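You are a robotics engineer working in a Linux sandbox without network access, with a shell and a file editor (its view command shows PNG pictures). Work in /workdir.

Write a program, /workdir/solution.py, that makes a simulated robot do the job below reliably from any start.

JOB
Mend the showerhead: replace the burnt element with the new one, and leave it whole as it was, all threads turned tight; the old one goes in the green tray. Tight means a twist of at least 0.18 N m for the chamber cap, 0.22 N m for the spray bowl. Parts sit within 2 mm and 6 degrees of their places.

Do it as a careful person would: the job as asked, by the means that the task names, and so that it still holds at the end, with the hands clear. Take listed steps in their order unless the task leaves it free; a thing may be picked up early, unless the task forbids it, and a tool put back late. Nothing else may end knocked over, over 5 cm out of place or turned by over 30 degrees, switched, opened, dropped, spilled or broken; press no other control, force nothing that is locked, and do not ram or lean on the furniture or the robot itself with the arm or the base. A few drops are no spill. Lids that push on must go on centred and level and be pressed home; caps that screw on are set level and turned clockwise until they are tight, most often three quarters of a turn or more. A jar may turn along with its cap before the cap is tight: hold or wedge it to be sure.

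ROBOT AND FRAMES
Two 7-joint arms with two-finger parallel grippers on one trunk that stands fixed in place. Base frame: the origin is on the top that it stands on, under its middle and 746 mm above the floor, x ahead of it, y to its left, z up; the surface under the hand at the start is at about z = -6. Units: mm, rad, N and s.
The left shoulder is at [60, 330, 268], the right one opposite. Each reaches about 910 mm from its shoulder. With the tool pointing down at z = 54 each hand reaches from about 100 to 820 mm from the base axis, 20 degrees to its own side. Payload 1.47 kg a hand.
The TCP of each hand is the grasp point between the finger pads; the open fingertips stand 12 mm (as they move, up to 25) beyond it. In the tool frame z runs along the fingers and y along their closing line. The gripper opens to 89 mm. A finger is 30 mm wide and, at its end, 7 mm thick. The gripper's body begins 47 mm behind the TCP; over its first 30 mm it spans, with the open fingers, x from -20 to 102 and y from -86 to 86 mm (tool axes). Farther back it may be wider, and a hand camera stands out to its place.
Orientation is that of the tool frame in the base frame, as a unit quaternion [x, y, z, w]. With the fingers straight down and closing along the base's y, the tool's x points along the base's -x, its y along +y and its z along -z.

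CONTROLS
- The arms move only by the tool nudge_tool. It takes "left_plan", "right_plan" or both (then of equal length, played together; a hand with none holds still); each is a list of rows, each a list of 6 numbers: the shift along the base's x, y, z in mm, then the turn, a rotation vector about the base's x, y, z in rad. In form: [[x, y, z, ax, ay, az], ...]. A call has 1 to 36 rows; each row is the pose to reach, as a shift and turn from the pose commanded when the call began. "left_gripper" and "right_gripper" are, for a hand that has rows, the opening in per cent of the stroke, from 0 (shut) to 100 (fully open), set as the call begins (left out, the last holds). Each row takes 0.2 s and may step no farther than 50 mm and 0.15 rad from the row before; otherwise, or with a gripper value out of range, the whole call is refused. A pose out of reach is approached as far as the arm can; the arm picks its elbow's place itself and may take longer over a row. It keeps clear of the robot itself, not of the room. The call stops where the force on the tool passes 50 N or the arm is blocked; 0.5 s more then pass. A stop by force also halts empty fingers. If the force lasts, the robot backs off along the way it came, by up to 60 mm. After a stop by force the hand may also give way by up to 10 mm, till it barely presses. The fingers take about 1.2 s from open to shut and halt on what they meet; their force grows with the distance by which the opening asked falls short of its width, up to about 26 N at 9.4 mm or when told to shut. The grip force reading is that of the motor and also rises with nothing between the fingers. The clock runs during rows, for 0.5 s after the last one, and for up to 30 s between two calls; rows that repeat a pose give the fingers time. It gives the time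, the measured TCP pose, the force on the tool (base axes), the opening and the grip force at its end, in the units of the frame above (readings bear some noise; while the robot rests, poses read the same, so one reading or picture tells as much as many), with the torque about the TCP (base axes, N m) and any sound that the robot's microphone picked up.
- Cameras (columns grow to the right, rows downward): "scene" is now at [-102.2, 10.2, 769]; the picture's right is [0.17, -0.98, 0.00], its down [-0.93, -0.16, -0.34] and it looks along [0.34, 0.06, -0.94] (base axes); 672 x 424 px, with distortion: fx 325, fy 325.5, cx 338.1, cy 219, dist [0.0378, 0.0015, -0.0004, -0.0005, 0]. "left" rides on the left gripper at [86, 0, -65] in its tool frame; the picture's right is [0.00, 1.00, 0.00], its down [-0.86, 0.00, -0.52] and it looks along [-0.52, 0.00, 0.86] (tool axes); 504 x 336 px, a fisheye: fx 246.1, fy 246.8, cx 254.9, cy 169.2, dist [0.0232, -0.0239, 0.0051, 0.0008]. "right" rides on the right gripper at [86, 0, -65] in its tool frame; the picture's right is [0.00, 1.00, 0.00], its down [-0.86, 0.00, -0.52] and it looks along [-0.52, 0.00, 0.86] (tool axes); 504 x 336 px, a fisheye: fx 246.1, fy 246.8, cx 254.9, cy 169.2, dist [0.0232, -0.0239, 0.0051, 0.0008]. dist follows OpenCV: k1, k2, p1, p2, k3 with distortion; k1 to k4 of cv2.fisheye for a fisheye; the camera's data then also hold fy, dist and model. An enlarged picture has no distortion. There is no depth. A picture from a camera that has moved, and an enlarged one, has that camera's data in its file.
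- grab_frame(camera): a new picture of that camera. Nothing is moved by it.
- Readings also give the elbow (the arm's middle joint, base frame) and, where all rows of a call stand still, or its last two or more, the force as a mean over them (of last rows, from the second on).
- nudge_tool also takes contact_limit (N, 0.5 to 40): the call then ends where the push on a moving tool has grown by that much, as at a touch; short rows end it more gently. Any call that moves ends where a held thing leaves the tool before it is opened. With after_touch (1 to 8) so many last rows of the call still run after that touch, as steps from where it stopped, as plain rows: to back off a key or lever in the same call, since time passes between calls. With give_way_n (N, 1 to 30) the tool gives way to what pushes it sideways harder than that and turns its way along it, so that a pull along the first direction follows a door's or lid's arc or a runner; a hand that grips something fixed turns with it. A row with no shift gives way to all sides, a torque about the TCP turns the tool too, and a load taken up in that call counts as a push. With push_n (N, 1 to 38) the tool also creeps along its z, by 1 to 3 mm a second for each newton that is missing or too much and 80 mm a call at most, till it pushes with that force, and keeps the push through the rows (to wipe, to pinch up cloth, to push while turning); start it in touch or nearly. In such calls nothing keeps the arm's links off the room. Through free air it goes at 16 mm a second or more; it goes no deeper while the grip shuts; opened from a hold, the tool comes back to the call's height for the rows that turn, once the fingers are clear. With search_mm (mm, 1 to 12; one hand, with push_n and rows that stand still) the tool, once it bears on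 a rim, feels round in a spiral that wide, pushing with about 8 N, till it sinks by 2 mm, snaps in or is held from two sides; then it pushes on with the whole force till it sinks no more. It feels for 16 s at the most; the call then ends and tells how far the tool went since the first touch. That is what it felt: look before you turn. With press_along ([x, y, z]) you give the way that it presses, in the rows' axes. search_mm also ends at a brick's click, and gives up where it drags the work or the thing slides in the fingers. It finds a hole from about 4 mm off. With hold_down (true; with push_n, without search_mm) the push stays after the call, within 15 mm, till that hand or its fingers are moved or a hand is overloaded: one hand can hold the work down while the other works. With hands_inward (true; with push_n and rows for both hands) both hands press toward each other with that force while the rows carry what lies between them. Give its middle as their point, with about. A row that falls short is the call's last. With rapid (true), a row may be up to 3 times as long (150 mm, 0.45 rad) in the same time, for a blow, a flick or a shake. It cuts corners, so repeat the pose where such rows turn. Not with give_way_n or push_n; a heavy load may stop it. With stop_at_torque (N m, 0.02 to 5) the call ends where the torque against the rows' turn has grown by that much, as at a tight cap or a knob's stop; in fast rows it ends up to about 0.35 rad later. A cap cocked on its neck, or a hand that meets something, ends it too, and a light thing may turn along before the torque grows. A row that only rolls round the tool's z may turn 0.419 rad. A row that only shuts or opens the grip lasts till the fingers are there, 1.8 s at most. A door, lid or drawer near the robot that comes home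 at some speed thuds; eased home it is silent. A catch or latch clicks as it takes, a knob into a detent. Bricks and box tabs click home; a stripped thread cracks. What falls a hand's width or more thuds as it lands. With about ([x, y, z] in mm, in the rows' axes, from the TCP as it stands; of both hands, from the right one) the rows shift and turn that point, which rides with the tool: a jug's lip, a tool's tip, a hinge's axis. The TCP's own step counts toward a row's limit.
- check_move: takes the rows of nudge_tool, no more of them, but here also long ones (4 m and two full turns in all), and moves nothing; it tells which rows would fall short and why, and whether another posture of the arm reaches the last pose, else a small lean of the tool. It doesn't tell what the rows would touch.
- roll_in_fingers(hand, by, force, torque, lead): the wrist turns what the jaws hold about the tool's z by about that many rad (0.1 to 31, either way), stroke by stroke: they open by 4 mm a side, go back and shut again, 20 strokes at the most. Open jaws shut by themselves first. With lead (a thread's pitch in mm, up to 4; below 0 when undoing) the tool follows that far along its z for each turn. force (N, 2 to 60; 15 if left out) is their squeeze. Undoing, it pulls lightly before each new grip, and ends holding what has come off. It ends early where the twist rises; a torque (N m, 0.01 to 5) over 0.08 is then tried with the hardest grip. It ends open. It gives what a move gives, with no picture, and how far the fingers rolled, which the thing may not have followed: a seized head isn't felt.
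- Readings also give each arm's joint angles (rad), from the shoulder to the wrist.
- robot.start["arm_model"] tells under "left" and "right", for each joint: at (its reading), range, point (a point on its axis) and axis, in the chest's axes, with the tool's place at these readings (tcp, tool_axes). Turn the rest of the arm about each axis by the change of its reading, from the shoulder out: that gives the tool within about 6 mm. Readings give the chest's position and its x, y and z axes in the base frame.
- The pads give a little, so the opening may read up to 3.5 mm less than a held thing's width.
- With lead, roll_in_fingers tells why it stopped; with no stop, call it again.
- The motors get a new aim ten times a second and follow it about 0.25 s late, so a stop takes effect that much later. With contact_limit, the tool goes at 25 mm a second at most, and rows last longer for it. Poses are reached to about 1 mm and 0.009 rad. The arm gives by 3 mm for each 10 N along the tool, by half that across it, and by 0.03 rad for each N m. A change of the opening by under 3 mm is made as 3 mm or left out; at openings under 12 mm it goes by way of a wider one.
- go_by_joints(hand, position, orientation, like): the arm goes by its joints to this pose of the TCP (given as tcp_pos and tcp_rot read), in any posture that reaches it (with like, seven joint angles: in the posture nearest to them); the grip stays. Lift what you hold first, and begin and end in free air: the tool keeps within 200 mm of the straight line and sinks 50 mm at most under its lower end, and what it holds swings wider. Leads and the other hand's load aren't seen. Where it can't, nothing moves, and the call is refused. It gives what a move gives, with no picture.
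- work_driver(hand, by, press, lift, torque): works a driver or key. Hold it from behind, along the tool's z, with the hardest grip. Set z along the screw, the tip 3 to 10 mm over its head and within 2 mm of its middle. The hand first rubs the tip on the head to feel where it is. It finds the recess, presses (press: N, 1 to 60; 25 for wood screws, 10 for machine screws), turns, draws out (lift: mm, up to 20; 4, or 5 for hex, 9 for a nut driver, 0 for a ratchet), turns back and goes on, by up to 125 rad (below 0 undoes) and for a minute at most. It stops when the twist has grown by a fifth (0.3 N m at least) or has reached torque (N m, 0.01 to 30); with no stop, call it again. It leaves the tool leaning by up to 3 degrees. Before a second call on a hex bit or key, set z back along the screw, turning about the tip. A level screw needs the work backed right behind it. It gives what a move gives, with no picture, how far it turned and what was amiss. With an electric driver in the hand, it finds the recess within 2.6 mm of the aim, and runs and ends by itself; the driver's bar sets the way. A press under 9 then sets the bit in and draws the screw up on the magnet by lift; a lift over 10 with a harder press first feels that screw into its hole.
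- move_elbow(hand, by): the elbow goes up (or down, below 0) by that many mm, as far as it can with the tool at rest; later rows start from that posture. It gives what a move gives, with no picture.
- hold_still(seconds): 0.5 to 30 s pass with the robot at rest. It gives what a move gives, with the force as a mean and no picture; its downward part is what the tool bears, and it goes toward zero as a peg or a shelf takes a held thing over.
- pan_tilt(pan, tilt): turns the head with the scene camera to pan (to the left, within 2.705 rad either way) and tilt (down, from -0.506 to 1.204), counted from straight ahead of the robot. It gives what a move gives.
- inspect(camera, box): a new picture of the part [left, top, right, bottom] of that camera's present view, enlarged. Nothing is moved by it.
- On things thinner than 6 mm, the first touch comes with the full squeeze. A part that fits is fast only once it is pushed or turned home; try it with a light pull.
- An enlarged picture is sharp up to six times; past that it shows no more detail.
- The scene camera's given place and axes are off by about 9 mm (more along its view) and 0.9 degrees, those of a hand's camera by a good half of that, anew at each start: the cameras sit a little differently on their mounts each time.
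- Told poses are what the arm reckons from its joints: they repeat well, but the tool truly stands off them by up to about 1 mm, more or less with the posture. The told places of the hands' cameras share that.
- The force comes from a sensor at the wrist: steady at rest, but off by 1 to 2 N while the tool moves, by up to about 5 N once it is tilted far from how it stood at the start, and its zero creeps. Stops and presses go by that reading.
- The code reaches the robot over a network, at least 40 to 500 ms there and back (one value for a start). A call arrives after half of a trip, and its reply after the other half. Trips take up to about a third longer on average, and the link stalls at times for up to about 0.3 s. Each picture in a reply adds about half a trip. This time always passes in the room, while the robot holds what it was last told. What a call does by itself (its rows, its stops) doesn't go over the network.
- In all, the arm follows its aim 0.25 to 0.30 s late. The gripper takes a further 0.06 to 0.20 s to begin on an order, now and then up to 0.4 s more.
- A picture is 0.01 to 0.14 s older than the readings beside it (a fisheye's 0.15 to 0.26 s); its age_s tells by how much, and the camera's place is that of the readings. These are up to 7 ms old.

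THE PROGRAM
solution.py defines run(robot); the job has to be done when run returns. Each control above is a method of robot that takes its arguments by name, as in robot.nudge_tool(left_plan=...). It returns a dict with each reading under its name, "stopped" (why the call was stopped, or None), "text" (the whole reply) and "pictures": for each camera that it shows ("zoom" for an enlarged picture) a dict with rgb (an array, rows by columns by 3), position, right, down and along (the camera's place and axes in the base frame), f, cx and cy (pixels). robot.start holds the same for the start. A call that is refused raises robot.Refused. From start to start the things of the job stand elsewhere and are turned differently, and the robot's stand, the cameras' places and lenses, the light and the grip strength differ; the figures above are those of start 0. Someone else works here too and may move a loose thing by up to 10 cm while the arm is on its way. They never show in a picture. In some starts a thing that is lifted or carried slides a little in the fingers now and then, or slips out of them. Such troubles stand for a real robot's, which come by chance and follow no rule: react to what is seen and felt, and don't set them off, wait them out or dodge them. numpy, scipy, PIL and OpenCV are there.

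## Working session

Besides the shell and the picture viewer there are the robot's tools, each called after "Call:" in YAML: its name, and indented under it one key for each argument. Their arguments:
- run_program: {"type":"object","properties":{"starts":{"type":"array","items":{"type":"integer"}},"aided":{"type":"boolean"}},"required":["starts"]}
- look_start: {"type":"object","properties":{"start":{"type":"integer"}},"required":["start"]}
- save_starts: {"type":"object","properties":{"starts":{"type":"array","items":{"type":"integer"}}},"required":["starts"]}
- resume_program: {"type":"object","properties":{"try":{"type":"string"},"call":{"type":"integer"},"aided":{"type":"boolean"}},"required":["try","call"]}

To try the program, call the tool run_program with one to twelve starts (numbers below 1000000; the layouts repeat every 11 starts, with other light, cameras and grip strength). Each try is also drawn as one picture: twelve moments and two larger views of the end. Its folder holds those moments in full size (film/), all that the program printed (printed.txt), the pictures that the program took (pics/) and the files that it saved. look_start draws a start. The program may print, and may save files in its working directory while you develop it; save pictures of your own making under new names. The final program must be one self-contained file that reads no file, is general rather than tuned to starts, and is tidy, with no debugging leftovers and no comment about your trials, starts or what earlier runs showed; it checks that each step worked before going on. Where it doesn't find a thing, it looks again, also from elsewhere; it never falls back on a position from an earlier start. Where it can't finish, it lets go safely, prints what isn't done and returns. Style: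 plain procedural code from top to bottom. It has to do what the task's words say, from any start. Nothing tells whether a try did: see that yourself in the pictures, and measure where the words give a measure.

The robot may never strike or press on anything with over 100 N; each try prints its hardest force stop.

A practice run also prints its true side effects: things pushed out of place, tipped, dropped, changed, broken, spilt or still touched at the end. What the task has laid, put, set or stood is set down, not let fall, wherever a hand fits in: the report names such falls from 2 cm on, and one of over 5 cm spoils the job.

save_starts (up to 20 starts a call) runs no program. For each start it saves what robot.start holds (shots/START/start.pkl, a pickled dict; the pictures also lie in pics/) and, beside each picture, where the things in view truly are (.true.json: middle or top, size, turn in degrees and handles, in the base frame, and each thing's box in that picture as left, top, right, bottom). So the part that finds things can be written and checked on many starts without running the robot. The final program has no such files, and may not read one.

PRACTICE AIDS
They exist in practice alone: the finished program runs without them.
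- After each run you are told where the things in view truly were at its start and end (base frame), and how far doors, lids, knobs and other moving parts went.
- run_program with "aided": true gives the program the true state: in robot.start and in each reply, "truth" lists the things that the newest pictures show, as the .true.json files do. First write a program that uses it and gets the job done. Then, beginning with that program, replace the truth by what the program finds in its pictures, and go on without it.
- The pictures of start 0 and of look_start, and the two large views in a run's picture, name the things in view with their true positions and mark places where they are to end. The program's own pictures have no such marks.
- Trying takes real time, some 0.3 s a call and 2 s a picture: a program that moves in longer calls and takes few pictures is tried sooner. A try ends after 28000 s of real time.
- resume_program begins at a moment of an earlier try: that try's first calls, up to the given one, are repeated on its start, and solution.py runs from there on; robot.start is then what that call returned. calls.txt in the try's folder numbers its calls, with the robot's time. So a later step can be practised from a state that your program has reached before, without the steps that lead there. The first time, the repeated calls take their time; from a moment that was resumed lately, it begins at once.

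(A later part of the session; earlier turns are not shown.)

```bash
cd /workdir && cat src/50_motion.py src/60_edges.py
```

```text
# ---------------------------------------------------------------- moving

def require(condition, trouble):
    if not condition:
        raise RuntimeError(trouble)


def take_readings(w, reply):
    for hand in HANDS:
        if f'{hand}_tcp_pos' in reply:
            axes = Rotation.from_quat(reply[f'{hand}_tcp_rot']).as_matrix()
            w.pose[hand] = frame(reply[f'{hand}_tcp_pos'], axes)
            w.posture[hand] = JOINT_SENSE[hand] * reply[f'{hand}_joint angles']
            w.opening[hand] = reply[f'{hand}_gripper_width']
            w.force[hand] = np.array(reply[f'{hand}_force'])
            w.twist[hand] = reply[f'{hand}_wrist_torque'][2]


def command(w, control, **arguments):
    reply = getattr(w.robot, control)(**arguments)
    take_readings(w, reply)
    if 'passed its limit' in str(reply.get('stopped')):
        w.aim = dict(w.pose)
        raise RuntimeError('an arm ran into something unseen')
    return reply


def nudge(w, hand, rows, opening=None, **options):
    """One call of nudge_tool. Keeps track of the pose commanded; tells why the call was stopped, or None."""
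    rows = np.asarray(rows, float)
    options[f'{hand}_plan'] = rows.tolist()
    if opening is not None:
        options[f'{hand}_gripper'] = min(100.0, opening / 0.89)
    stopped = command(w, 'nudge_tool', **options)['stopped']
    w.aim[hand] = stepped(w.aim[hand], rows[-1])
    if stopped or 'push_n' in options or not is_at(w, hand, w.aim[hand]):
        w.aim[hand] = w.pose[hand]
    return stopped


def is_at(w, hand, T, shift=4.0, turn=0.04):
    step = step_between(w.pose[hand], T)
    return np.linalg.norm(step[:3]) < shift and np.linalg.norm(step[3:]) < turn


def play(w, hand, corners, **options):
    """Lead the tool through these poses. True if it got to the last one."""
    poses = []
    for A, B in zip([w.aim[hand]] + corners, corners):
        step = step_between(A, B)
        count = 1 + int(max(np.linalg.norm(step[:3]) / 41, np.linalg.norm(step[3:]) / 0.124))
        poses += [stepped(A, step * (i + 1) / count) for i in range(count)]
    for first in range(0, len(poses), 22):
        batch = poses[first:first + 22]
        stopped = nudge(w, hand, [step_between(w.aim[hand], T) for T in batch], **options)
        if stopped or not is_at(w, hand, batch[-1], 8, 0.025):
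            return False
    return True


def within_reach(w, hand, poses):
    """Whether the robot itself finds that the tool can go through these poses."""
    some = [poses[i] for i in np.linspace(0, len(poses) - 2, min(len(poses) - 1, 35)).round().astype(int)]
    rows = [step_between(w.aim[hand], T).tolist() for T in some + poses[-1:]]
    return 'every row is in reach' in command(w, 'check_move', **{f'{hand}_plan': rows})['text']


def eased(count):
    """Shares of a way, with a gentle start and end, in steps of at most one in so many."""
    count = int(np.ceil(count))
    steps = np.r_[0.5, np.ones(count - 1), 0.5] if count > 1 else np.ones(1)
    return np.cumsum(steps) / steps.sum()


def move_straight(w, hand, T, stride=20.0, **options):
    step = step_between(w.aim[hand], T)
    shares = eased(max(np.linalg.norm(step[:3]) / stride, np.linalg.norm(step[3:]) / 0.11))
    return play(w, hand, [stepped(w.aim[hand], share * step) for share in shares], **options)


def settle(w, hand, T):
    """Go to a pose nearby as exactly as the arm can."""
    for attempt in range(3):
        log(w, '   settle', attempt, step_between(w.pose[hand], T) * [1, 1, 1, 100, 100, 100])  # dbg
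        if (np.abs(step_between(w.pose[hand], T)) < np.repeat([0.65, 0.0075], 3)).all():
            break
        if np.allclose(w.aim[hand], T):
            w.aim[hand] = stepped(T, 0.7 * step_between(T, w.pose[hand]))
        move_straight(w, hand, T)


def set_fingers(w, hand, opening):
    nudge(w, hand, np.zeros((1, 6)), opening)


def weigh(w, hand):
    """The upward force on the tool at rest."""
    nudge(w, hand, np.zeros((3, 6)))
    return w.force[hand][2]


def still_holds(w, hand):
    """Whether the load is yet between the fingers. One that isn't is given up as lost."""
    if hand in w.load and w.opening[hand] < w.load[hand].width - 4:
        print(f'The {w.load[hand].name} slipped out of the {hand} hand.')
        log_slip(w, hand)  # dbg
        w.lost[w.load[hand].name] = load_pose(w, hand)[:2, 3]
        del w.load[hand]
    return hand in w.load


def take_posture(w, hand, posture):
    """Go to a posture by the joints, in hops short enough to keep to the planned way."""
    corners, loaded = plan_swing(w, hand, posture), hand in w.load
    if corners is None:
        return False
    for a, b in zip(corners, corners[1:]):
        for hop in through([a, b], [0.5, 0.5, 0.7, 0.6, 1, 1, 1.6])[1:]:
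            T = tool_poses(hand, hop)[0]
            try:
                command(w, 'go_by_joints', hand=hand, position=T[:3, 3].tolist(),
                        orientation=Rotation.from_matrix(T[:3, :3]).as_quat().tolist(),
                        like=(JOINT_SENSE[hand] * hop).tolist())
            except w.robot.Refused:
                return False
            w.aim[hand] = w.pose[hand]
            if still_holds(w, hand) != loaded or not is_at(w, hand, T):
                return False
    return True


def poses_along(hand, corners, stride):
    poses = []
    for a, b in zip(corners, corners[1:]):
        fine = np.linspace(a, b, 21)
        turning = np.hypot(20 * np.abs(wrap(np.diff(bearing_of(hand, fine) + fine[:, 3]))).max(), b[4] - a[4])
        count = max(np.linalg.norm(b[:3] - a[:3]) / stride, turning / 0.12)
        poses += [pose_at(hand, a + share * (b - a)) for share in eased(count)]
    return poses


def follow_route(w, hand, goal, then):
    """Take the hand over and round everything to a station, if it can go on from there to the pose given.
    True if it got there; if it is stopped, it goes back the way it came."""
    loaded = hand in w.load
    for route in islice(plan_routes(w, hand, station_of(hand, w.pose[hand]), goal), 0, 5, 2):
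        poses = poses_along(hand, route, 22 if loaded else 35)
        if within_reach(w, hand, poses + [then]):
            arrived = play(w, hand, poses)
            log(w, 'travel', hand, len(poses), goal, arrived)  # dbg
            if still_holds(w, hand) == loaded and not arrived:
                steps = np.array([step_between(w.pose[hand], T) for T in poses]) * np.repeat([1, 100], 3)
                play(w, hand, poses[np.linalg.norm(steps, axis=1).argmin()::-1])
            return arrived
    log(w, 'NO ROUTE', hand, goal)  # dbg
    return False


def travel(w, hand, station, height=0.0):
    """Take the hand, elbow on top, to some height above a station to which it can go down. True if it got there."""
    goal, below, loaded = above(station, height), pose_at(hand, station), hand in w.load
    posture = usual_postures(hand, goal)[0]
    # Over a long roll the arm would swing its elbow far aside, so that is rather made by the joints.
    arrived = abs(posture[6] - w.posture[hand][6]) < 2 and follow_route(w, hand, goal, below)
    if arrived and abs(posture[6] - w.posture[hand][6]) < 0.7 and abs(w.posture[hand][2]) < 1.9:
        return True
    if still_holds(w, hand) == loaded and take_posture(w, hand, posture):
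        log(w, 'swing', hand, loaded, goal)  # dbg
        return not height or within_reach(w, hand, [below])
    return still_holds(w, hand) == loaded and follow_route(w, hand, goal, below)


def rest(w, hand):
    """Take a hand up and out of the way. True if it got there."""
    station = np.array([310, 500 * np.sign(SHOULDER[hand][1]), 400, 0, 0])
    return (is_at(w, hand, pose_at(hand, station)) or take_posture(w, hand, usual_postures(hand, station)[0])
            or travel(w, hand, station))


def make_way(w, hands):
    for hand in hands:
        if hand != w.holder and hand not in w.load:
            rest(w, hand)
# ---------------------------------------------------------------- fitting edges to pictures

# An edge is a table of rows: a point, the direction of the edge there, and a radius. The radius is
# zero for a sharp edge; else the row stands for the outline, on one side, of a cylinder round the point.

def ring(radius, height, count, x=0.0, y=0.0):
    turns = rot_z(np.linspace(0, 2 * np.pi, count, endpoint=False))
    return np.c_[radius * turns[..., 0] + (x, y, height), turns[..., 1], np.zeros(count)]


def line(a, b, count, radius=0.0):
    points = np.linspace(a, b, 2 * count + 1)[1::2]
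    return np.c_[points, np.tile(np.r_[unit(np.subtract(b, a)), radius], (count, 1))]


def flanks(radius, low, high, count):
    return np.vstack([line((0, 0, low), (0, 0, high), count, side * radius) for side in (1, -1)])


def oblong(length, width, height, count, corner=1.0):
    x, y, along = length / 2, width / 2, round(count * length / (length + width) / 2)
    return np.vstack([edge for s in (1, -1) for edge in (
        line((corner - x, s * y, height), (x - corner, s * y, height), along),
        line((s * x, corner - y, height), (s * x, y - corner, height), count // 2 - along))])


def placed(T, edges):
    edges = np.vstack(edges)
    return np.c_[apply(T, edges[:, :3]), edges[:, 3:6] @ T[:3, :3].T, edges[:, 6]]


NOZZLES = [ring(1.1, 75, 4, radius * np.sin(a), radius * np.cos(a))
           for radius, count in ((15.4, 10), (25.3, 16), (35.1, 22), (45.0, 28))
           for a in np.linspace(0, 2 * np.pi, count, endpoint=False)]
PRINTED = ([line((0, -200, v), (0, 200, v), 14) for v in (0, 138, 300)]
           + [line((0, u, 10), (0, u, 290), 16) for u in (-210, 210)]
           + [line((0, u, 140), (0, u, 265), 4) for u in (101, 0, -101)]
           + [line((0, u, 10), (0, u, 135), 4) for u in (101, -50)])
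ELEMENT_EDGES = [ring(16.1, 11.8, 24), ring(13.1, 42, 16), flanks(13.3, 18, 40, 3), oblong(22, 12, 62, 20)]
EDGES = {
    'body': [ring(46.1, 55, 56), ring(50.1, 55, 24), ring(54.2, 44, 32), placed(PIPE, [flanks(11, 70, 128, 10)])],
    'bowl': [ring(58.8, 74.2, 48), oblong(60, 12, 89, 24)],
    'cap': [ring(25.7, 43, 32), ring(26.2, 0, 32), flanks(26, 0, 42, 6), ring(2.8, 55.3, 8)],
    'disc': [ring(28.1, 2.8, 40), ring(11.1, 17, 16), ring(5.5, 17, 12)],
    'old element': ELEMENT_EDGES,
    'new element': ELEMENT_EDGES,
    'tray': [oblong(130, 100, 28, 48, 12)],
    'block': [oblong(60, 60, 14, 32, 3)],
    'leaflet': [placed(PAGE, PRINTED)],
}
FALLEN_ELEMENT_EDGES = ([ring(15.7, 9, 20), ring(15.7, 14.1, 20), flanks(15.7, 9.5, 13.5, 2), oblong(21, 11.6, 61.7, 20, 2)]
                        + [ring(13.3, z, 11) for z in np.linspace(19, 38.2, 5)]
                        + [line((x, y, 46), (x, y, 60), 5) for x, y in product((10.5, -10.5), (5.8, -5.8))]
                        + [placed(frame((0, y, 0)), [flanks(1.7, 2, 8, 3)]) for y in (8, -8)])
FALLEN_EDGES = {
    'bowl': [ring(59, 0, 48), ring(55, 0, 32), ring(58.8, 74.2, 48), flanks(59, 0, 74, 8)],
    'cap': [ring(26.2, 0, 32), ring(22.5, 0, 24), ring(25.7, 43, 32), flanks(26, 0, 42, 8), flanks(4.5, 44, 55, 3)],
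    'disc': [ring(28.1, 0, 40), ring(5.5, 0, 12)],
    'old element': FALLEN_ELEMENT_EDGES,
    'new element': FALLEN_ELEMENT_EDGES,
}


def model_of(name, T=np.eye(4)):
    """The edges that a thing may show at a pose like this, and its solids."""
    return SimpleNamespace(edges=np.vstack(FALLEN_EDGES[name] if lies(T) else EDGES[name]), solids=SOLIDS[name])


def hidden_by(solids, eye, points, skin=0.0):
    """Which of the points lie behind one of the solids, each made thinner by the skin."""
    hidden = np.zeros(len(points), bool)
    for solid in solids:
        start, half = (eye - solid.at[:3, 3]) @ solid.at[:3, :3], solid.half - skin
        ray = (points - eye) @ solid.at[:3, :3] + 1e-9
        middle, spread = -start / ray, np.abs(half / ray)
        if solid.round:
            length = (ray[:, :2] ** 2).sum(1)
            middle[:, 0] = -(ray[:, :2] @ start[:2]) / length
            square = middle[:, 0] ** 2 + (half[0] ** 2 - start[:2] @ start[:2]) / length
            spread[:, 0] = np.sign(square) * np.sqrt(np.abs(square))
        hidden |= np.maximum((middle - spread).max(1), 0) < np.minimum((middle + spread).min(1), 1)
    return hidden


def project(view, points):
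    p = (points - view.pose[:3, 3]) @ view.pose[:3, :3]
    return view.centre + view.f * p[..., :2] / np.maximum(p[..., 2:], 1)


def in_sight(view, points, solids=()):
    pixels = project(view, points)
    inside = ((pixels > 4) & (pixels < np.array(view.image.shape[1::-1]) - 5)).all(-1)
    return inside & ~hidden_by([*view.robot, *solids], view.pose[:3, 3], points)


def sample(image, pixels):
    """Values of an image between its pixels; zero outside."""
    return cv2.remap(image, pixels.astype(np.float32), None, cv2.INTER_LINEAR)


def outline(view, model, T):
    """Points of the model's edges that face the camera, and their normals in the picture; none if seen edge on."""
    eye, edges = view.pose[:3, 3], placed(T, [model.edges])
    points, along, radius = edges[:, :3], edges[:, 3:6], edges[:, 6:]
    aside = np.cross(along, eye - points)
    lean = radius / np.maximum(np.linalg.norm(aside, axis=1, keepdims=True), np.abs(radius) + 1)
    points = points + radius * (np.sqrt(1 - lean ** 2) * unit(aside) + lean * np.cross(unit(aside), along))
    facing = ~hidden_by([moved(T, solid) for solid in model.solids], eye, points, 1.0)
    facing &= (radius[:, 0] != 0) | (np.linalg.norm(aside, axis=1) > 0.5 * np.linalg.norm(eye - points, axis=1))
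    pixels = project(view, points)
    narrow, wide = np.linalg.eigvalsh(np.cov(pixels.T))
    facing &= narrow > 0.04 * wide
    way = unit(project(view, points + along) - pixels)
    return points[facing], (way[:, ::-1] * (1, -1))[facing]


def grain_of(view, blur):
    """At each pixel the cosine and sine of twice the edge's direction, scaled by how distinct it is."""
    gx, gy = (cv2.Sobel(view.image, -1, *order, scale=1 / 8) for order in ((1, 0), (0, 1)))
    tensor = np.dstack([(gx * gx - gy * gy).sum(2), 2 * (gx * gy).sum(2), (gx * gx + gy * gy).sum(2)])
    tensor = cv2.GaussianBlur(tensor, (0, 0), blur)
    return tensor[..., :2] / (tensor[..., 2:] + 2 * np.median(tensor[..., 2]) + 2e-4 / blur)


def agreement(grain, pixels, normals):
    """For rows of pixels, how well the picture's edges there agree with these normals; at most 1."""
    doubled = np.c_[normals[:, 0] ** 2 - normals[:, 1] ** 2, 2 * normals.prod(1)]
    return np.einsum('rpc,pc->rp', sample(grain, pixels), doubled.astype(np.float32))


def nearest_edges(view, pixels, normals, reach):
    """Where the picture has an edge near each of the pixels, along its normal, and how distinct that is."""
    steps = np.arange(-2 * reach - 1, 2 * reach + 1.1, 0.5)
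    profile = sample(view.image, pixels[:, None] + steps[:, None] * normals[:, None])
    slope = np.linalg.norm(profile[:, 2:] - profile[:, :-2], axis=2)
    before, here, after = slope[:, :-2], slope[:, 1:-1], slope[:, 2:]
    distinct = (here > before) * (here >= after) * here ** 2 / (here ** 2 + 0.04 ** 2)
    best = np.arange(len(pixels)), (distinct * np.exp(-0.5 * (steps[2:-2] / reach) ** 2)).argmax(1)
    offset = steps[2:-2] + 0.25 * (after - before) / np.maximum(2 * here - before - after, 1e-6)
    return pixels + np.clip(offset[best], steps[0], steps[-1])[:, None] * normals, distinct[best]


def match(view, model, T, solids=()):
    """How well the model at this pose explains the picture, from 0 to 1. Edges out of sight count little."""
    points, normals = outline(view, model, T)
    seen = in_sight(view, points, solids)
    if seen.sum() < 0.2 * len(model.edges):
        return 0.0
    pixels, normals = project(view, points[seen]), normals[seen]
    slack = 1 + 0.004 * np.linalg.norm(np.ptp(pixels, axis=0))
    miss = np.linalg.norm(nearest_edges(view, pixels, normals, slack)[0] - pixels, axis=1)
    agreeing = agreement(view.grain, pixels[None], normals)[0] / (1 + (miss / slack) ** 4)
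    return agreeing.mean() * min(1, 0.5 + seen.mean())


def fit(view, model, T, play, reach, solids=(), pivot=None):
    """The pose near T at which the model's edges lie on those in the picture, sought within a reach in pixels.
    The play tells how far T may be off along and about its own axes, or those of the pivot."""
    pivot = T if pivot is None else pivot
    on_pivot, x = np.linalg.inv(pivot) @ T, np.zeros(6)
    for reach in np.geomspace(reach, 1.2, 6):
        points, normals = outline(view, model, T)
        seen = in_sight(view, points, solids)
        if seen.sum() < 8:
            break
        found, distinct = nearest_edges(view, project(view, points[seen]), normals[seen], reach)
        points, normals = apply(np.linalg.inv(T), points[seen]), normals[seen]
        for _ in range(3):
            trials = [pivot @ from_step(play * (x + step)) @ on_pivot for step in np.eye(7, 6) / 100]
            *varied, miss = [((project(view, apply(trial, points)) - found) * normals).sum(1) for trial in trials]
            slopes = 100 * (varied - miss)
            weighted = slopes * distinct / (1 + (2 * miss / reach) ** 2)
            x -= np.linalg.solve(weighted @ slopes.T + np.eye(6), weighted @ miss + x)
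        T = pivot @ from_step(play * x) @ on_pivot
    return T


def search(view, model, places, pitch, yaws, attitude=np.eye(4)):
    """The poses, among the places and yaws given, at which the model agrees best with the picture."""
    grain = grain_of(view, max(1, 0.3 * pitch * view.f / np.linalg.norm(places.mean(0) + attitude[:3, 3] - view.pose[:3, 3])))
    tiles = np.unique(places[:, :2] // (20 * pitch), axis=0, return_inverse=True)[1].ravel()
    best = {}
    for tile, yaw in product(np.unique(tiles), yaws):
        near = places[tiles == tile]
        points, normals = outline(view, model, upright(*near.mean(0), yaw) @ attitude)
        if len(points) > 0.3 * len(model.edges):
            scores = agreement(grain, project(view, points + (near - near.mean(0))[:, None]), normals).mean(1)
            key = tile, yaw // 1.1
            if key not in best or scores.max() > best[key][0]:
                best[key] = scores.max(), upright(*near[scores.argmax()], yaw) @ attitude
    return [T for _, T in sorted(best.values(), key=lambda pair: -pair[0])]


def pose_in(picture):
    return frame(picture['position'], Rotation.from_matrix(
        np.c_[picture['right'], picture['down'], picture['along']]).as_matrix())


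def view_from(picture, fix, robot):
    image = cv2.GaussianBlur(np.log(picture['rgb'].astype(np.float32) + 25), (0, 0), 0.8)
    view = SimpleNamespace(pose=pose_in(picture) @ fix, f=picture['f'], centre=np.array([picture['cx'], picture['cy']]),
                           image=image, robot=robot)
    view.grain = grain_of(view, 1.0)
    return view


def robot_solids(w, camera):
    """What of the robot may stand between a camera and the things."""
    solids = TRUNK + ARM_FEET
    for hand in HANDS:
        centres, radii = present_balls(w, hand)
        balls = list(zip(centres[0], radii))[NEAR_SHOULDER if hand == camera else slice(None)]
        solids = solids + [moved(frame(centre), drum(0.85 * radius, -0.7 * radius, 0.7 * radius))
                           for centre, radius in balls]
        for side, (thickness, tip) in product((1, -1), ((12, 26), (26, 2))):
            middle = frame((0, side * (w.opening[hand] + thickness - 2) / 2, 0))
            solids = solids + [moved(w.pose[hand] @ middle, brick(32, thickness, -60, tip))]
    return solids
```

```bash
cd /workdir && cat src/70_looking.py
```

```text
# ---------------------------------------------------------------- looking for things

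HEAD_TILT = 1.2
LOOKING_DOWN = 0.35
SYMMETRY = {'body': 1, 'leaflet': 1, 'block': 4}
LEAST_MATCH = {'body': 0.4, 'bowl': 0.35, 'cap': 0.35, 'disc': 0.35, 'old element': 0.5, 'new element': 0.5,
               'tray': 0.5, 'block': 0.7, 'leaflet': 0.5}
HUES = {'cap': (-0.7, 0, 0.7), 'disc': (0.35, 0, -0.35), 'tray': (-1, 1, 0)}
PRINTED_DISC_AND_CAP = [(0, -150, 198), (0, -54, 208)]
BEHIND_LEAFLET = moved(upright(400, 0, 0), brick(500, 1000, -100, 1200))
CLOSE_BY = 18.0


def note_cameras(w, pictures):
    """Keep where the cameras sit: that of the scene in the base frame, a hand's in its tool frame."""
    for name, picture in pictures.items():
        camera = w.cameras.setdefault(name, SimpleNamespace(fix=np.eye(4), doubt=12.0))
        camera.mount = np.linalg.inv(w.pose.get(name, np.eye(4))) @ pose_in(picture)
        camera.f, camera.centre = picture['f'], np.array([picture['cx'], picture['cy']])
        camera.size, camera.fisheye = np.array(picture['rgb'].shape[1::-1]), picture.get('model') == 'fisheye'


def raw_pixels(w, name, points):
    """About where points lie in a camera's whole picture."""
    camera = w.cameras[name]
    p = apply(np.linalg.inv(w.pose.get(name, np.eye(4)) @ camera.mount @ camera.fix), points)
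    angle = np.arctan2(np.linalg.norm(p[:, :2], axis=1), p[:, 2])[:, None]
    return camera.centre + camera.f * unit(p[:, :2]) * (angle if camera.fisheye else np.tan(np.minimum(angle, 1.3)))


def zoom(w, name, points):
    """An enlarged view of the points, as far as the camera has them in its field; None if it has none."""
    camera, pixels = w.cameras[name], raw_pixels(w, name, points)
    rim = np.array([50 * camera.fisheye, 0])
    low, high = np.clip([pixels.min(0) - 6, pixels.max(0) + 6], rim, camera.size - rim)
    if (high - low).min() < 12:
        return None
    half = np.maximum((high - low) / 2, min(0.4 * (high - low).max(), camera.size[1] / 2))
    half = np.maximum(half, camera.size[0] / 12)
    middle = np.clip((low + high) / 2, half, camera.size - half)
    box = np.r_[middle - half, middle + half].round().astype(int).tolist()
    picture = command(w, 'inspect', camera=name, box=box)['pictures']['zoom']
    return view_from(picture, camera.fix, robot_solids(w, name))


def turn_head(w, point):
    camera = w.cameras['scene']
    if np.abs(raw_pixels(w, 'scene', [point]) / camera.size - 0.5).max() > 0.3:
        x, y, _ = point - camera.mount[:3, 3]
        pan = float(np.clip(np.arctan2(y, x), -2.7, 2.7))
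        command(w, 'pan_tilt', pan=pan, tilt=HEAD_TILT)
        note_cameras(w, command(w, 'grab_frame', camera='scene')['pictures'])


def hover(w, hand, point, distance, pitch=LOOKING_DOWN, roll=0.0):
    """Bring a hand's camera to where it sees a point, as nearly as may be in the way asked. True if it is there."""
    make_way(w, [OTHER[hand]])
    mount = w.cameras[hand].mount
    gaze, poses, costs = apply(mount, (0, -0.2 * distance, distance)), [], []
    for turn, *aside in product(np.arange(0, 6.2, 0.39), (0, -0.25, 0.25), (0, -0.25, 0.25), (0, 0.4)):
        axes = rot_z(turn) @ DOWN @ rot_y(pitch)
        poses.append(frame(point - axes @ gaze + distance * np.array(aside), axes))
        costs.append(20 * np.linalg.norm(aside))
    stations = np.array([station_of(hand, T) for T in poses])
    gaps = arm_gaps(w, hand, usual_postures(hand, stations), w.opening[hand])
    eyes = np.array([(T @ mount)[:3, 3] for T in poses])
    usable = (gaps > 10) & (inside_table(w, eyes[:, :2]) > -200)
    usable &= ~hidden_by(solids_of(w.things) + TRUNK + ARM_FEET, point, eyes)
    costs = costs + 10 * np.abs(stations[:, 3] - roll) - np.minimum(gaps, 35)
    return any(travel(w, hand, station) for station in stations[usable][np.argsort(costs[usable])][:12:4])


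def rest_height(w, name):
    return w.table + (PARTS[name].seat if name in w.mounted else 0)


def is_astray(w, name, T):
    """Whether a loose part at this pose does anything else than stand on the table."""
    return name in PARTS and name not in w.mounted and (tilt_of(T) > 0.1 or T[2, 3] > w.table + 5)


def attitudes_of(w, name):
    """Poses with the heights and leans in which a thing is looked for. A lost part may lie, or stand on something."""
    if name in w.lost and name in PARTS and name not in w.mounted:
        return ([upright(0, 0, w.table + height) for height in FALLEN[name].heights]
                + [frame((0, 0, w.table - (surface_points(name) @ lean[2]).min()), lean)
                   for lean in rot_y(FALLEN[name].tilts) @ rot_z(np.pi / 2)])
    if name == 'body' or (name in w.things and is_astray(w, name, w.things[name])):
        return [w.things[name]]
    return [upright(0, 0, rest_height(w, name))]


def all_but(w, name):
    """The solids that may hide a thing."""
    return solids_of(with_loads(w, HANDS), but=[name, 'tray'] + (w.mounted + ['body']) * (name == 'bowl'))


def has_hue(view, name, T):
    """Whether the picture has the thing's colours where it would be."""
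    if name == 'leaflet':
        orange, blue = sample(view.image, project(view, apply(T @ PAGE, PRINTED_DISC_AND_CAP))[None])[0]
        return (orange - blue) @ HUES['disc'] > 0.12
    shape = surface_points(name)
    points = apply(T, 0.6 * shape + 0.4 * shape[:32].mean(0))
    colours = sample(view.image, project(view, points)[None])[0][in_sight(view, points)]
    return name not in HUES or (colours @ HUES[name] > 0.12).sum() > 0.4 * len(colours)


def likeness(view, name, T, solids):
    return match(view, model_of(name, T), T, solids) * has_hue(view, name, T) - 0.05 * lies(T)


def best_fit(view, name, poses, play, reach, solids=(), pivot=None):
    """Fit a thing from each of the poses. Gives the best result if that is convincing, else None."""
    best, best_score = None, LEAST_MATCH[name]
    for T in poses:
        model = model_of(name, T)
        T = fit(view, model, T, play, reach, solids, pivot)
        if name == 'bowl' and not lies(T):
            model.edges = np.vstack([model.edges] + NOZZLES)
            T = fit(view, model, T, play, 3.0, solids, pivot)
        score = match(view, model, T, solids) * has_hue(view, name, T) - 0.05 * lies(T)
        if score > best_score:
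            best, best_score = T, score
    log(None, 'best fit', name, best is not None, best_score)  # dbg
    return best


def guesses(view, name, attitude, near, radius, pitch, doubt, solids):
    """Poses round a place, in this attitude but at any yaw, at which a thing seems to be; the likeliest first."""
    model, attitude = model_of(name, attitude), frame((*-middle_of(name, attitude), 0)) @ attitude
    edges = placed(attitude, [model.edges])
    lever = np.linalg.norm(np.cross(np.cross((0, 0, 1), edges[:, :3]), edges[:, 3:6]), axis=1).max()
    period = 2 * np.pi / (SYMMETRY.get(name, 2) if tilt_of(attitude) < 0.1 else 1)
    yaws = np.linspace(0, period, 1 + int(period * lever / pitch / 1.5), endpoint=False)
    top = np.r_[near, edges[:, 2].max()]
    layer = pitch * np.linalg.norm(top - view.pose[:3, 3]) / np.abs(surface_points(name)[:, 1]).max()
    steps, count = np.arange(-radius, radius + pitch, pitch), round(1.7 * doubt / layer)
    shifts = np.array(list(product(steps, steps, 0.8 * layer * np.arange(-count, count + 1))))
    if radius > 50 and name in PARTS:
        shifts = shifts[in_sight(view, top + shifts, solids)]
    return search(view, model, np.r_[near, 0] + shifts, pitch, [0] if name == 'body' else yaws, attitude) if len(shifts) else []


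def spot(w, camera, name, near, radius, tilt=0.0, attitudes=None):
    """Look for a thing within a radius of a place. Gives its pose, or None."""
    attitudes, shape, near = attitudes or attitudes_of(w, name), surface_points(name), near[:2]
    shapes = np.vstack([apply(T, shape) - (*middle_of(name, T), 0) for T in attitudes])
    size, span = np.abs(shape[:, 1]).max(), np.linalg.norm(shapes[:, :2], axis=1).max()
    field = radius + (span if name in PARTS else min(1.4 * size, span))
    view = zoom(w, camera, np.vstack([ring(field, z, 16, *near)[:, :3] for z in np.sort(shapes[:, 2])[[0, -1]]]))
    if view is None:
        return None
    doubt, distance = w.cameras[camera].doubt, np.linalg.norm(np.r_[near, attitudes[0][2, 3]] - view.pose[:3, 3])
    astray, close = any(is_astray(w, name, T) for T in attitudes), radius <= CLOSE_BY + doubt
    pitch = np.clip(max(radius / 25, doubt / 6, astray * size / 12), max(1.2, size / 50), min(size / 7, 12))
    tilt = max(tilt, 0.15 * astray)
    play = np.array([10, 10, doubt + 100 * tilt, tilt, tilt, 0.003 if name == 'body' else 0.3])
    reach, others = max(2.5, pitch * view.f / distance), all_but(w, name)
    if 'element' in name:
        spins = np.linspace(0, np.pi, 6 if close else 3, endpoint=False)[1:]
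        attitudes = attitudes + [T @ upright(0, 0, 0, spin) for T, spin in product(attitudes, spins) if lies(T)]
    poses = [T for attitude in attitudes
             for T in guesses(view, name, attitude, near, radius, pitch, doubt, others)[:4 if close else 12]]
    if close:
        return best_fit(view, name, poses, play, reach, others)
    poses = [fit(view, model_of(name, T), T, play, reach, others) for T in poses]
    scores = np.array([likeness(view, name, T, others) for T in poses])
    log(w, 'spot', camera, name, near, radius, np.sort(scores)[::-1][:4])  # dbg
    for _ in range(3):
        if not poses or scores.max() < 0.7 * LEAST_MATCH[name]:
            break
        lead = poses[scores.argmax()]
        T = spot(w, camera, name, middle_of(name, lead), CLOSE_BY, tilt, [lead] if astray else None)
        if T is not None:
            return T
        scores *= [apart(lead, other) > CLOSE_BY or lies(other) != lies(lead) for other in poses]
    return None


def tiles_round(near, width, radius):
    steps = width * np.arange(-(radius // width), radius // width + 1)
    offsets = sorted(product(steps, steps), key=np.linalg.norm)
    return [near + offset for offset in np.array(offsets) if np.linalg.norm(offset) <= radius]


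def free_hands(w, point):
    """The hands that may go and look at a point, the handier one first."""
    return sorted((hand for hand in HANDS if hand != w.holder), key=lambda hand: (
        abs(np.linalg.norm(point[:2] - SHOULDER[hand][:2]) - 420) + 20 * w.cameras[hand].doubt))


def sightings(w, name, near, radius, hand_near):
    """Poses at which a thing seems to be: seen by a hand that is near, from the head, then from above."""
    if hand_near:
        yield spot(w, hand_near, name, near, 120)
    tiles = tiles_round(near, 400, radius)
    for some in (tiles[:1], tiles[1:]):
        make_way(w, HANDS)
        for tile in some:
            turn_head(w, np.r_[tile, w.table + 60])
            yield spot(w, 'scene', name, tile, 210)
        for tile in some:
            for hand in free_hands(w, tile):
                if hover(w, hand, np.r_[tile, w.table + 140], 330):
                    yield spot(w, hand, name, tile, 210)


def move_showerhead(w, motion):
    for name in w.mounted + ['body']:
        if name in w.things:
            T = motion @ w.things[name]
            w.things[name] = upright(*T[:2, 3], rest_height(w, name), yaw_of(T))


def note_pose(w, name, T):
    """Keep where a thing was seen, turned as little as its symmetry allows from how it was before.
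    A part that is screwed on also tells where the body is."""
    before = w.things.get(name, T)
    spin = yaw_of(np.linalg.inv(before) @ T)
    if not lies(T) and not (name in PARTS and PARTS[name].round):
        spin -= wrap(spin, 2 * np.pi / SYMMETRY.get(name, 2))
    T = T @ upright(0, 0, 0, -spin)
    if name == 'body':
        move_showerhead(w, T @ np.linalg.inv(before))
    elif name in w.mounted and name in TIGHT_TWIST:
        move_showerhead(w, frame(T[:3, 3] - before[:3, 3]))
    w.things[name] = T if is_astray(w, name, T) else upright(*T[:2, 3], rest_height(w, name), yaw_of(T))
    w.lost.pop(name, None)
    log_seen(w, name, before, T)  # dbg


def look_closely(w, hand, name):
    """Measure a thing where it is thought to be. False if it isn't there."""
    if name in w.mounted and 'element' in name:
        name = 'body'
    T = spot(w, hand, name, w.things[name][:2, 3], CLOSE_BY)
    if T is not None:
        note_pose(w, name, T)
    return T is not None


def seek(w, name, near, radius, hand_near=None):
    """Look for a thing round a place, and make sure of it from close by. True if found."""
    for sighting in sightings(w, name, near, radius, hand_near):
        if sighting is None:
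            continue
        top = np.r_[sighting[:2, 3], apply(sighting, surface_points(name))[:, 2].max() + 3]
        for hand, roll in product(free_hands(w, top), (0, 1.5)):
            T = spot(w, hand, name, top, 30) if hover(w, hand, top, 240, roll=roll) else None
            if T is not None:
                note_pose(w, name, T)
                return True
    return False


def find(w, name, hand_near=None):
    """Look for a thing that isn't where it was, if need be with both hands."""
    if name not in w.lost:
        w.lost[name] = w.things[name][:2, 3]
    near = w.lost[name]
    found = seek(w, name, near, 0 if w.holder else 600, hand_near)
    if not found and w.holder:
        release_pipe(w)
        found = seek(w, name, near, 600)
    require(found, f'the {name} is nowhere to be seen')


def measure_load(w, hand):
    """See how the load sits in the fingers."""
    load, tool = w.load[hand], w.pose[hand]
    T = tool @ load.in_tool
    shape = apply(T, surface_points(load.name))
    view = zoom(w, hand, np.vstack([shape, shape - (0, 0, 14)]))
    slides = [x * tool[:3, 0] - (0, 0, drop) for x, drop in product(range(-5, 6), range(-3, 14))]
    poses = search(view, model_of(load.name), T[:3, 3] + np.array(slides), 1, [yaw_of(T)])
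    play = np.array([3, 0.3, 4, 0.005, 0.04, 0.01])
    seen = best_fit(view, load.name, [T] + poses, play, 4.0, pivot=tool @ frame((0, 0, 18)))
    log_held(w, hand, seen)  # dbg
    if seen is not None:
        load.in_tool = np.linalg.inv(tool) @ seen


def fit_camera(w, hand):
    """Find how a hand's camera truly sits, and the table's height, from views of the bowl. True if they agree."""
    camera, views = w.cameras[hand], []
    for way in ((270, 0.2, 0), (190, 0, -2.3), (190, 0.4, -0.9), (190, -0.3, 0.5), (190, 0, 1.9)):
        if hover(w, hand, apply(w.things['bowl'], (0, 0, 92)), *way):
            T = spot(w, hand, 'bowl', w.things['bowl'][:2, 3], 30, tilt=0.03)
            if T is not None:
                told = w.pose[hand] @ camera.mount
                views.append((told, np.linalg.inv(told @ camera.fix) @ T))
                note_pose(w, 'bowl', T)

    def misses(x):
        bowls = [told @ from_step(x[:6]) @ seen for told, seen in views]
        rows = [np.r_[T[:3, 3] - x[6:9], T[:2, 2], wrap(yaw_of(T) - x[9], np.pi)] for T in bowls]
        return np.r_[np.ravel(rows / np.repeat([0.4, 0.004], 3)), x[:6] / np.repeat([5, 0.008], 3),
                     (x[8] - rest_height(w, 'bowl')) / w.cameras[OTHER[hand]].doubt ** 2]

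    if len(views) < 4:
        return False
    result = least_squares(misses, np.r_[np.zeros(6), w.things['bowl'][:3, 3], yaw_of(w.things['bowl'])])
    log(w, 'calibrated', hand, len(views), result.x * np.r_[1, 1, 1, 57, 57, 57, 1, 1, 1, 57], np.abs(result.fun).max())  # dbg
    if np.abs(result.fun).max() > 7:
        return False
    camera.fix, camera.doubt = from_step(result.x[:6]), 0.7
    w.table += result.x[8] - rest_height(w, 'bowl')
    w.things = {name: raised(T, result.x[8] - w.things['bowl'][2, 3]) for name, T in w.things.items()}
    note_pose(w, 'bowl', upright(*result.x[6:]))
    return True


def calibrate(w, hand):
    """Calibrate a hand's camera, if that isn't done yet. True if it is."""
    for _ in range(3):
        if w.cameras[hand].doubt < 1 or fit_camera(w, hand):
            return True
        find(w, 'bowl')
    return False


def find_pipe(w, hand):
    """The pose of the body under the bowl, or None if its pipe isn't seen."""
    model = SimpleNamespace(edges=EDGES['body'][-1], solids=[])
    for roll in (0, 1.6, -1.6):
        if hover(w, hand, apply(w.things['bowl'], (0, 0, 95)), 250, roll=roll) and look_closely(w, hand, 'bowl'):
            place = np.r_[w.things['bowl'][:2, 3], w.table]
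            bowl = [moved(frame(place), drum(58, 0, 120))]
            view = zoom(w, hand, place + ring(140, 25, 16)[:, :3])
            poses = search(view, model, place[None], 4, np.radians(range(0, 360, 2)))
            poses = [fit(view, model, T, np.array([0, 0, 0, 0, 0, 0.1]), 4, bowl) for T in poses]
            scores = [match(view, model, T, bowl) for T in poses]
            log(w, 'pipe', np.sort(scores)[::-1])  # dbg
            if max(scores) > LEAST_MATCH['body']:
                return poses[np.argmax(scores)]
    return None


def locate_showerhead(w):
    """Find the closed showerhead and measure its pose from close by."""
    for _ in range(3):
        find(w, 'bowl')
        for hand in free_hands(w, w.things['bowl'][:3, 3]):
            body = find_pipe(w, hand) if calibrate(w, hand) else None
            rest(w, hand)
            if body is not None:
                w.things['body'] = body
                w.things.update({name: seat_of(w, name) for name in w.mounted if name != 'bowl'})
                log_seen(w, 'body', body, body)  # dbg
                return
    raise RuntimeError('the showerhead can not be made out')


def look_for_leaflet(w, places, radius):
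    for place in places:
        turn_head(w, np.r_[place, w.table + 130])
        T = spot(w, 'scene', 'leaflet', place, radius)
        if T is not None:
            note_pose(w, 'leaflet', T)
            w.unknown = [moved(w.things['leaflet'], BEHIND_LEAFLET)]
            return


def correct_scene_camera(w):
    """Shift the scene camera so that it sees the bowl where the hand's camera does."""
    bowl, camera = w.things['bowl'][:3, 3], w.cameras['scene']
    turn_head(w, bowl)
    T = spot(w, 'scene', 'bowl', bowl, 40)
    if T is not None:
        camera.fix, camera.doubt = frame((bowl - T[:3, 3]) @ camera.mount[:3, :3]), 4.0
        if 'leaflet' in w.things:
            look_for_leaflet(w, [w.things['leaflet'][:2, 3]], 40)


def survey(w):
    """Clear the view, and find everything that stands on the table."""
    for hand in HANDS:
        move_straight(w, hand, raised(w.pose[hand], max(0, 400 - w.pose[hand][2, 3])), 40, opening=40)
    w.unknown = [moved(upright(550, 0, 0), brick(600, 1400, 0, 270))]
    for hand in sorted(HANDS, key=lambda hand: -w.pose[hand][1, 3] * SHOULDER[hand][1]):
        rest(w, hand)
    w.unknown = []
    look_for_leaflet(w, [(400, 0), (-400, 0), (0, 600), (0, -600)], 450)
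    w.lost['bowl'] = np.array([200, 50])
    locate_showerhead(w)
    correct_scene_camera(w)
    for name in ('tray', 'new element'):
        w.lost[name] = w.things['bowl'][:2, 3] - 130 * w.things['body'][:2, 0]
        find(w, name)
    seek(w, 'block', w.things['tray'][:2, 3], 400)
    make_way(w, HANDS)


def tray_is_filled(w, hand):
    """Look whether something as big as an element lies on the tray's green floor."""
    hover(w, hand, apply(w.things['tray'], (0, 0, 40)), 220)
    if not look_closely(w, hand, 'tray'):
        return False
    points = apply(w.things['tray'], list(product(range(-52, 53, 2), range(-38, 39, 2), [22])))
    view = zoom(w, hand, points)
    green = sample(view.image, project(view, points)[None])[0][in_sight(view, points)] @ HUES['tray']
    log(w, 'in tray', np.median(green), [4 * (green < k * np.median(green)).sum() for k in (0, 0.15, 0.3)])  # dbg
    return 4 * (green < 0.15 * np.median(green)).sum() > 400
```

```bash
cd /workdir && cat src/80_handling.py
```

```text
# ---------------------------------------------------------------- picking and placing

def lower_until_touch(w, hand, T, beyond, force=2.5):
    """Go down on the vertical through a pose, slowly near it, till the tool's load touches something."""
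    if w.pose[hand][2, 3] > T[2, 3] + 7 and not move_straight(w, hand, raised(T, 5), 4, contact_limit=force):
        return True
    settle(w, hand, raised(T, w.pose[hand][2, 3] - T[2, 3]))
    return not move_straight(w, hand, raised(T, -beyond), 0.7, contact_limit=force)


def shut_on(w, hand, width):
    set_fingers(w, hand, 0)
    return -3.5 < w.opening[hand] - width < 2


def go_down_and_grip(w, hand, T, up, width):
    """Come to a pose from the direction up, and grip. If that fails the hand goes back, open."""
    far, near = (frame(height * up) @ T for height in (LOOK_HEIGHT - 15, 8))
    settle(w, hand, far)
    if move_straight(w, hand, near, 5, contact_limit=4):
        settle(w, hand, near)
        touched = not move_straight(w, hand, T, 3, contact_limit=4)
        if is_at(w, hand, T):
            settle(w, hand, frame(2 * up) @ w.pose[hand] if touched else T)
            w.unloaded[hand] = weigh(w, hand)
            if shut_on(w, hand, width):
                return True
            log(w, 'shut to', w.opening[hand])  # dbg
            set_fingers(w, hand, max(width, w.opening[hand]) + FINGER_PLAY)
    log(w, 'GRIP FAILED', hand, w.opening[hand], w.force[hand], step_between(T, w.pose[hand])[:3])  # dbg
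    move_straight(w, hand, raised(far, 15))
    return False


def grip(w, hand, name, way):
    """Look at a part from just above and, if it is where expected, grip it in the way given. True if so."""
    set_fingers(w, hand, way.width + FINGER_PLAY)
    if way.gap < 0 or not travel(w, hand, way.station, LOOK_HEIGHT):
        w.barred.append(way.station)
        return False
    expected = w.things[name]
    if not look_closely(w, hand, name):
        w.lost[name] = expected[:2, 3]
        return False
    seen = w.things[name]
    step = step_between(expected, seen)
    if np.linalg.norm(step[:3]) > 5 or np.linalg.norm(step[3:]) > 0.15:
        return False
    T = pose_at(hand, station_of(hand, seen @ np.linalg.inv(expected) @ pose_at(hand, way.station)))
    up = np.array([0, 0, 1]) if lies(seen) else seen[:3, 2]
    if go_down_and_grip(w, hand, T @ from_step([0, 0, 0, np.arcsin(T[:3, 1] @ up), 0, 0]), up, way.width):
        return True
    if is_astray(w, name, seen):
        w.barred.append(way.station)
    return False


def pick(w, hand, name, way):
    """Grip a part and make it the hand's load. True if the hand has it."""
    if not grip(w, hand, name, way):
        return False
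    origin = w.things.pop(name)
    w.load[hand] = SimpleNamespace(name=name, origin=origin, in_tool=np.linalg.inv(w.pose[hand]) @ origin,
                                   width=w.opening[hand])
    return True


def lift(w, hand):
    """Lift the load clear. True if it came along."""
    name = w.load[hand].name
    on_table = name not in w.mounted and not is_astray(w, name, w.load[hand].origin)
    clear = raised(w.pose[hand], PARTS[name].slide + 12 if on_table else PARTS[name].clear)
    lifted = any(move_straight(w, hand, clear, 5, contact_limit=limit) for limit in (6, 15))
    require(lifted, f'the {name} is caught on something')
    w.mounted = [part for part in w.mounted if part != name]
    return still_holds(w, hand)


def let_go(w, hand):
    w.things = with_loads(w, [hand])
    del w.load[hand]
    set_fingers(w, hand, w.opening[hand] + FINGER_PLAY)
    move_straight(w, hand, raised(w.pose[hand], LOOK_HEIGHT), 12)


def hand_over(w, giver):
    """Turn a load that had fallen over upright in free air, and take it from above with the other hand."""
    taker, name = OTHER[giver], w.load[giver].name
    for posture in islice(plan_offers(w, giver), 0, 12, 2):
        if rest(w, taker) and take_posture(w, giver, posture):
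            log(w, 'offered', posture, load_pose(w, giver)[:3, 3])  # dbg
            w.things[name] = load_pose(w, giver)
            if any(name not in w.lost and pick(w, taker, name, plan_grip(w, taker, name)) for _ in range(4)):
                del w.load[giver]
                set_fingers(w, giver, w.opening[giver] + FINGER_PLAY)
                lift(w, taker)
                rest(w, giver)
                return
            del w.things[name]
            w.lost.pop(name, None)
        if not still_holds(w, giver):
            return
    raise RuntimeError(f'the {name} can not be turned upright')


def carry_over(w, hand, place, ways, height, to_body=False):
    """Bring the load above a place on the table or the body. Gives the tool pose that puts it there, or None."""
    load, but = w.load[hand], (w.mounted + ['body']) * to_body
    for attempt in range(5):
        stations = stations_round(hand, place, np.linalg.inv(load.in_tool), ways)
        if to_body and load.name in TIGHT_TWIST:
            stations = stations[(w.site.hold.rolls[0] < stations[:, 3]) & (stations[:, 3] < w.site.hold.rolls[1])]
        favour = 15 if attempt or (to_body and load.name == 'bowl') else 0
        station, gap = roomiest(w, hand, stations, w.opening[hand] + FINGER_PLAY, but, favour)
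        arrived = gap > 3 and travel(w, hand, station, height)
        if not still_holds(w, hand) or gap <= 3:
            return None
        if not arrived:
            w.barred.append(station)
            continue
        place, body = pose_at(hand, station) @ load.in_tool, w.things['body']
        measure_load(w, hand)
        if to_body and load.name != 'bowl' and look_closely(w, hand, 'body'):
            place = w.things['body'] @ np.linalg.inv(body) @ place
        place = upright(*place[:3, 3], yaw_of(place))
        goal = place @ np.linalg.inv(load.in_tool)
        if is_at(w, hand, raised(goal, height), 6, 0.06):
            settle(w, hand, raised(goal, height))
            return goal
    return None


def lay_aside(w, hand):
    """Stand the load on a free spot of the table. True if it is seen to stand there."""
    name = w.load[hand].name
    for place in free_spots(w, name):
        T = carry_over(w, hand, place, ANY_WAY, 70)
        touched = T is not None and lower_until_touch(w, hand, T, 8)
        if not still_holds(w, hand):
            return False
        log(w, 'set down', touched, load_pose(w, hand)[2, 3] - w.table, w.force[hand])  # dbg
        if touched and load_pose(w, hand)[2, 3] < w.table + 5:
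            let_go(w, hand)
            return look_closely(w, hand, name)
        if T is not None:
            move_straight(w, hand, raised(T, 70))
    raise RuntimeError(f'there is no place to set down the {name}')


def put_in_tray(w, hand):
    """Lay the load in the tray. True if it is seen to lie there."""
    station, gap = plan_tray(w, hand, w.load[hand].in_tool, w.opening[hand] + FINGER_PLAY)
    if gap < 3:
        lay_aside(w, hand)
        return False
    arrived = travel(w, hand, station, LOOK_HEIGHT)
    if not still_holds(w, hand):
        return tray_is_filled(w, hand)
    if not arrived or not look_closely(w, hand, 'tray'):
        w.barred.append(station)
        if arrived:
            find(w, 'tray', hand)
        return False
    T = pose_at(hand, station)
    off_middle = apply(np.linalg.inv(w.things['tray']) @ T @ w.load[hand].in_tool, (0, 0, 28))
    touched = (np.abs(off_middle[:2]) < (45, 28)).all() and lower_until_touch(w, hand, T, 12)
    log(w, 'tray', station, gap, off_middle, touched, w.pose[hand][2, 3] - T[2, 3])  # dbg
    if not still_holds(w, hand) or not touched or w.pose[hand][2, 3] > T[2, 3] + 12:
        move_straight(w, hand, raised(T, LOOK_HEIGHT))
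        return hand not in w.load and tray_is_filled(w, hand)
    let_go(w, hand)
    w.lost['old element'] = w.things.pop('old element')[:2, 3]
    return tray_is_filled(w, hand)
```

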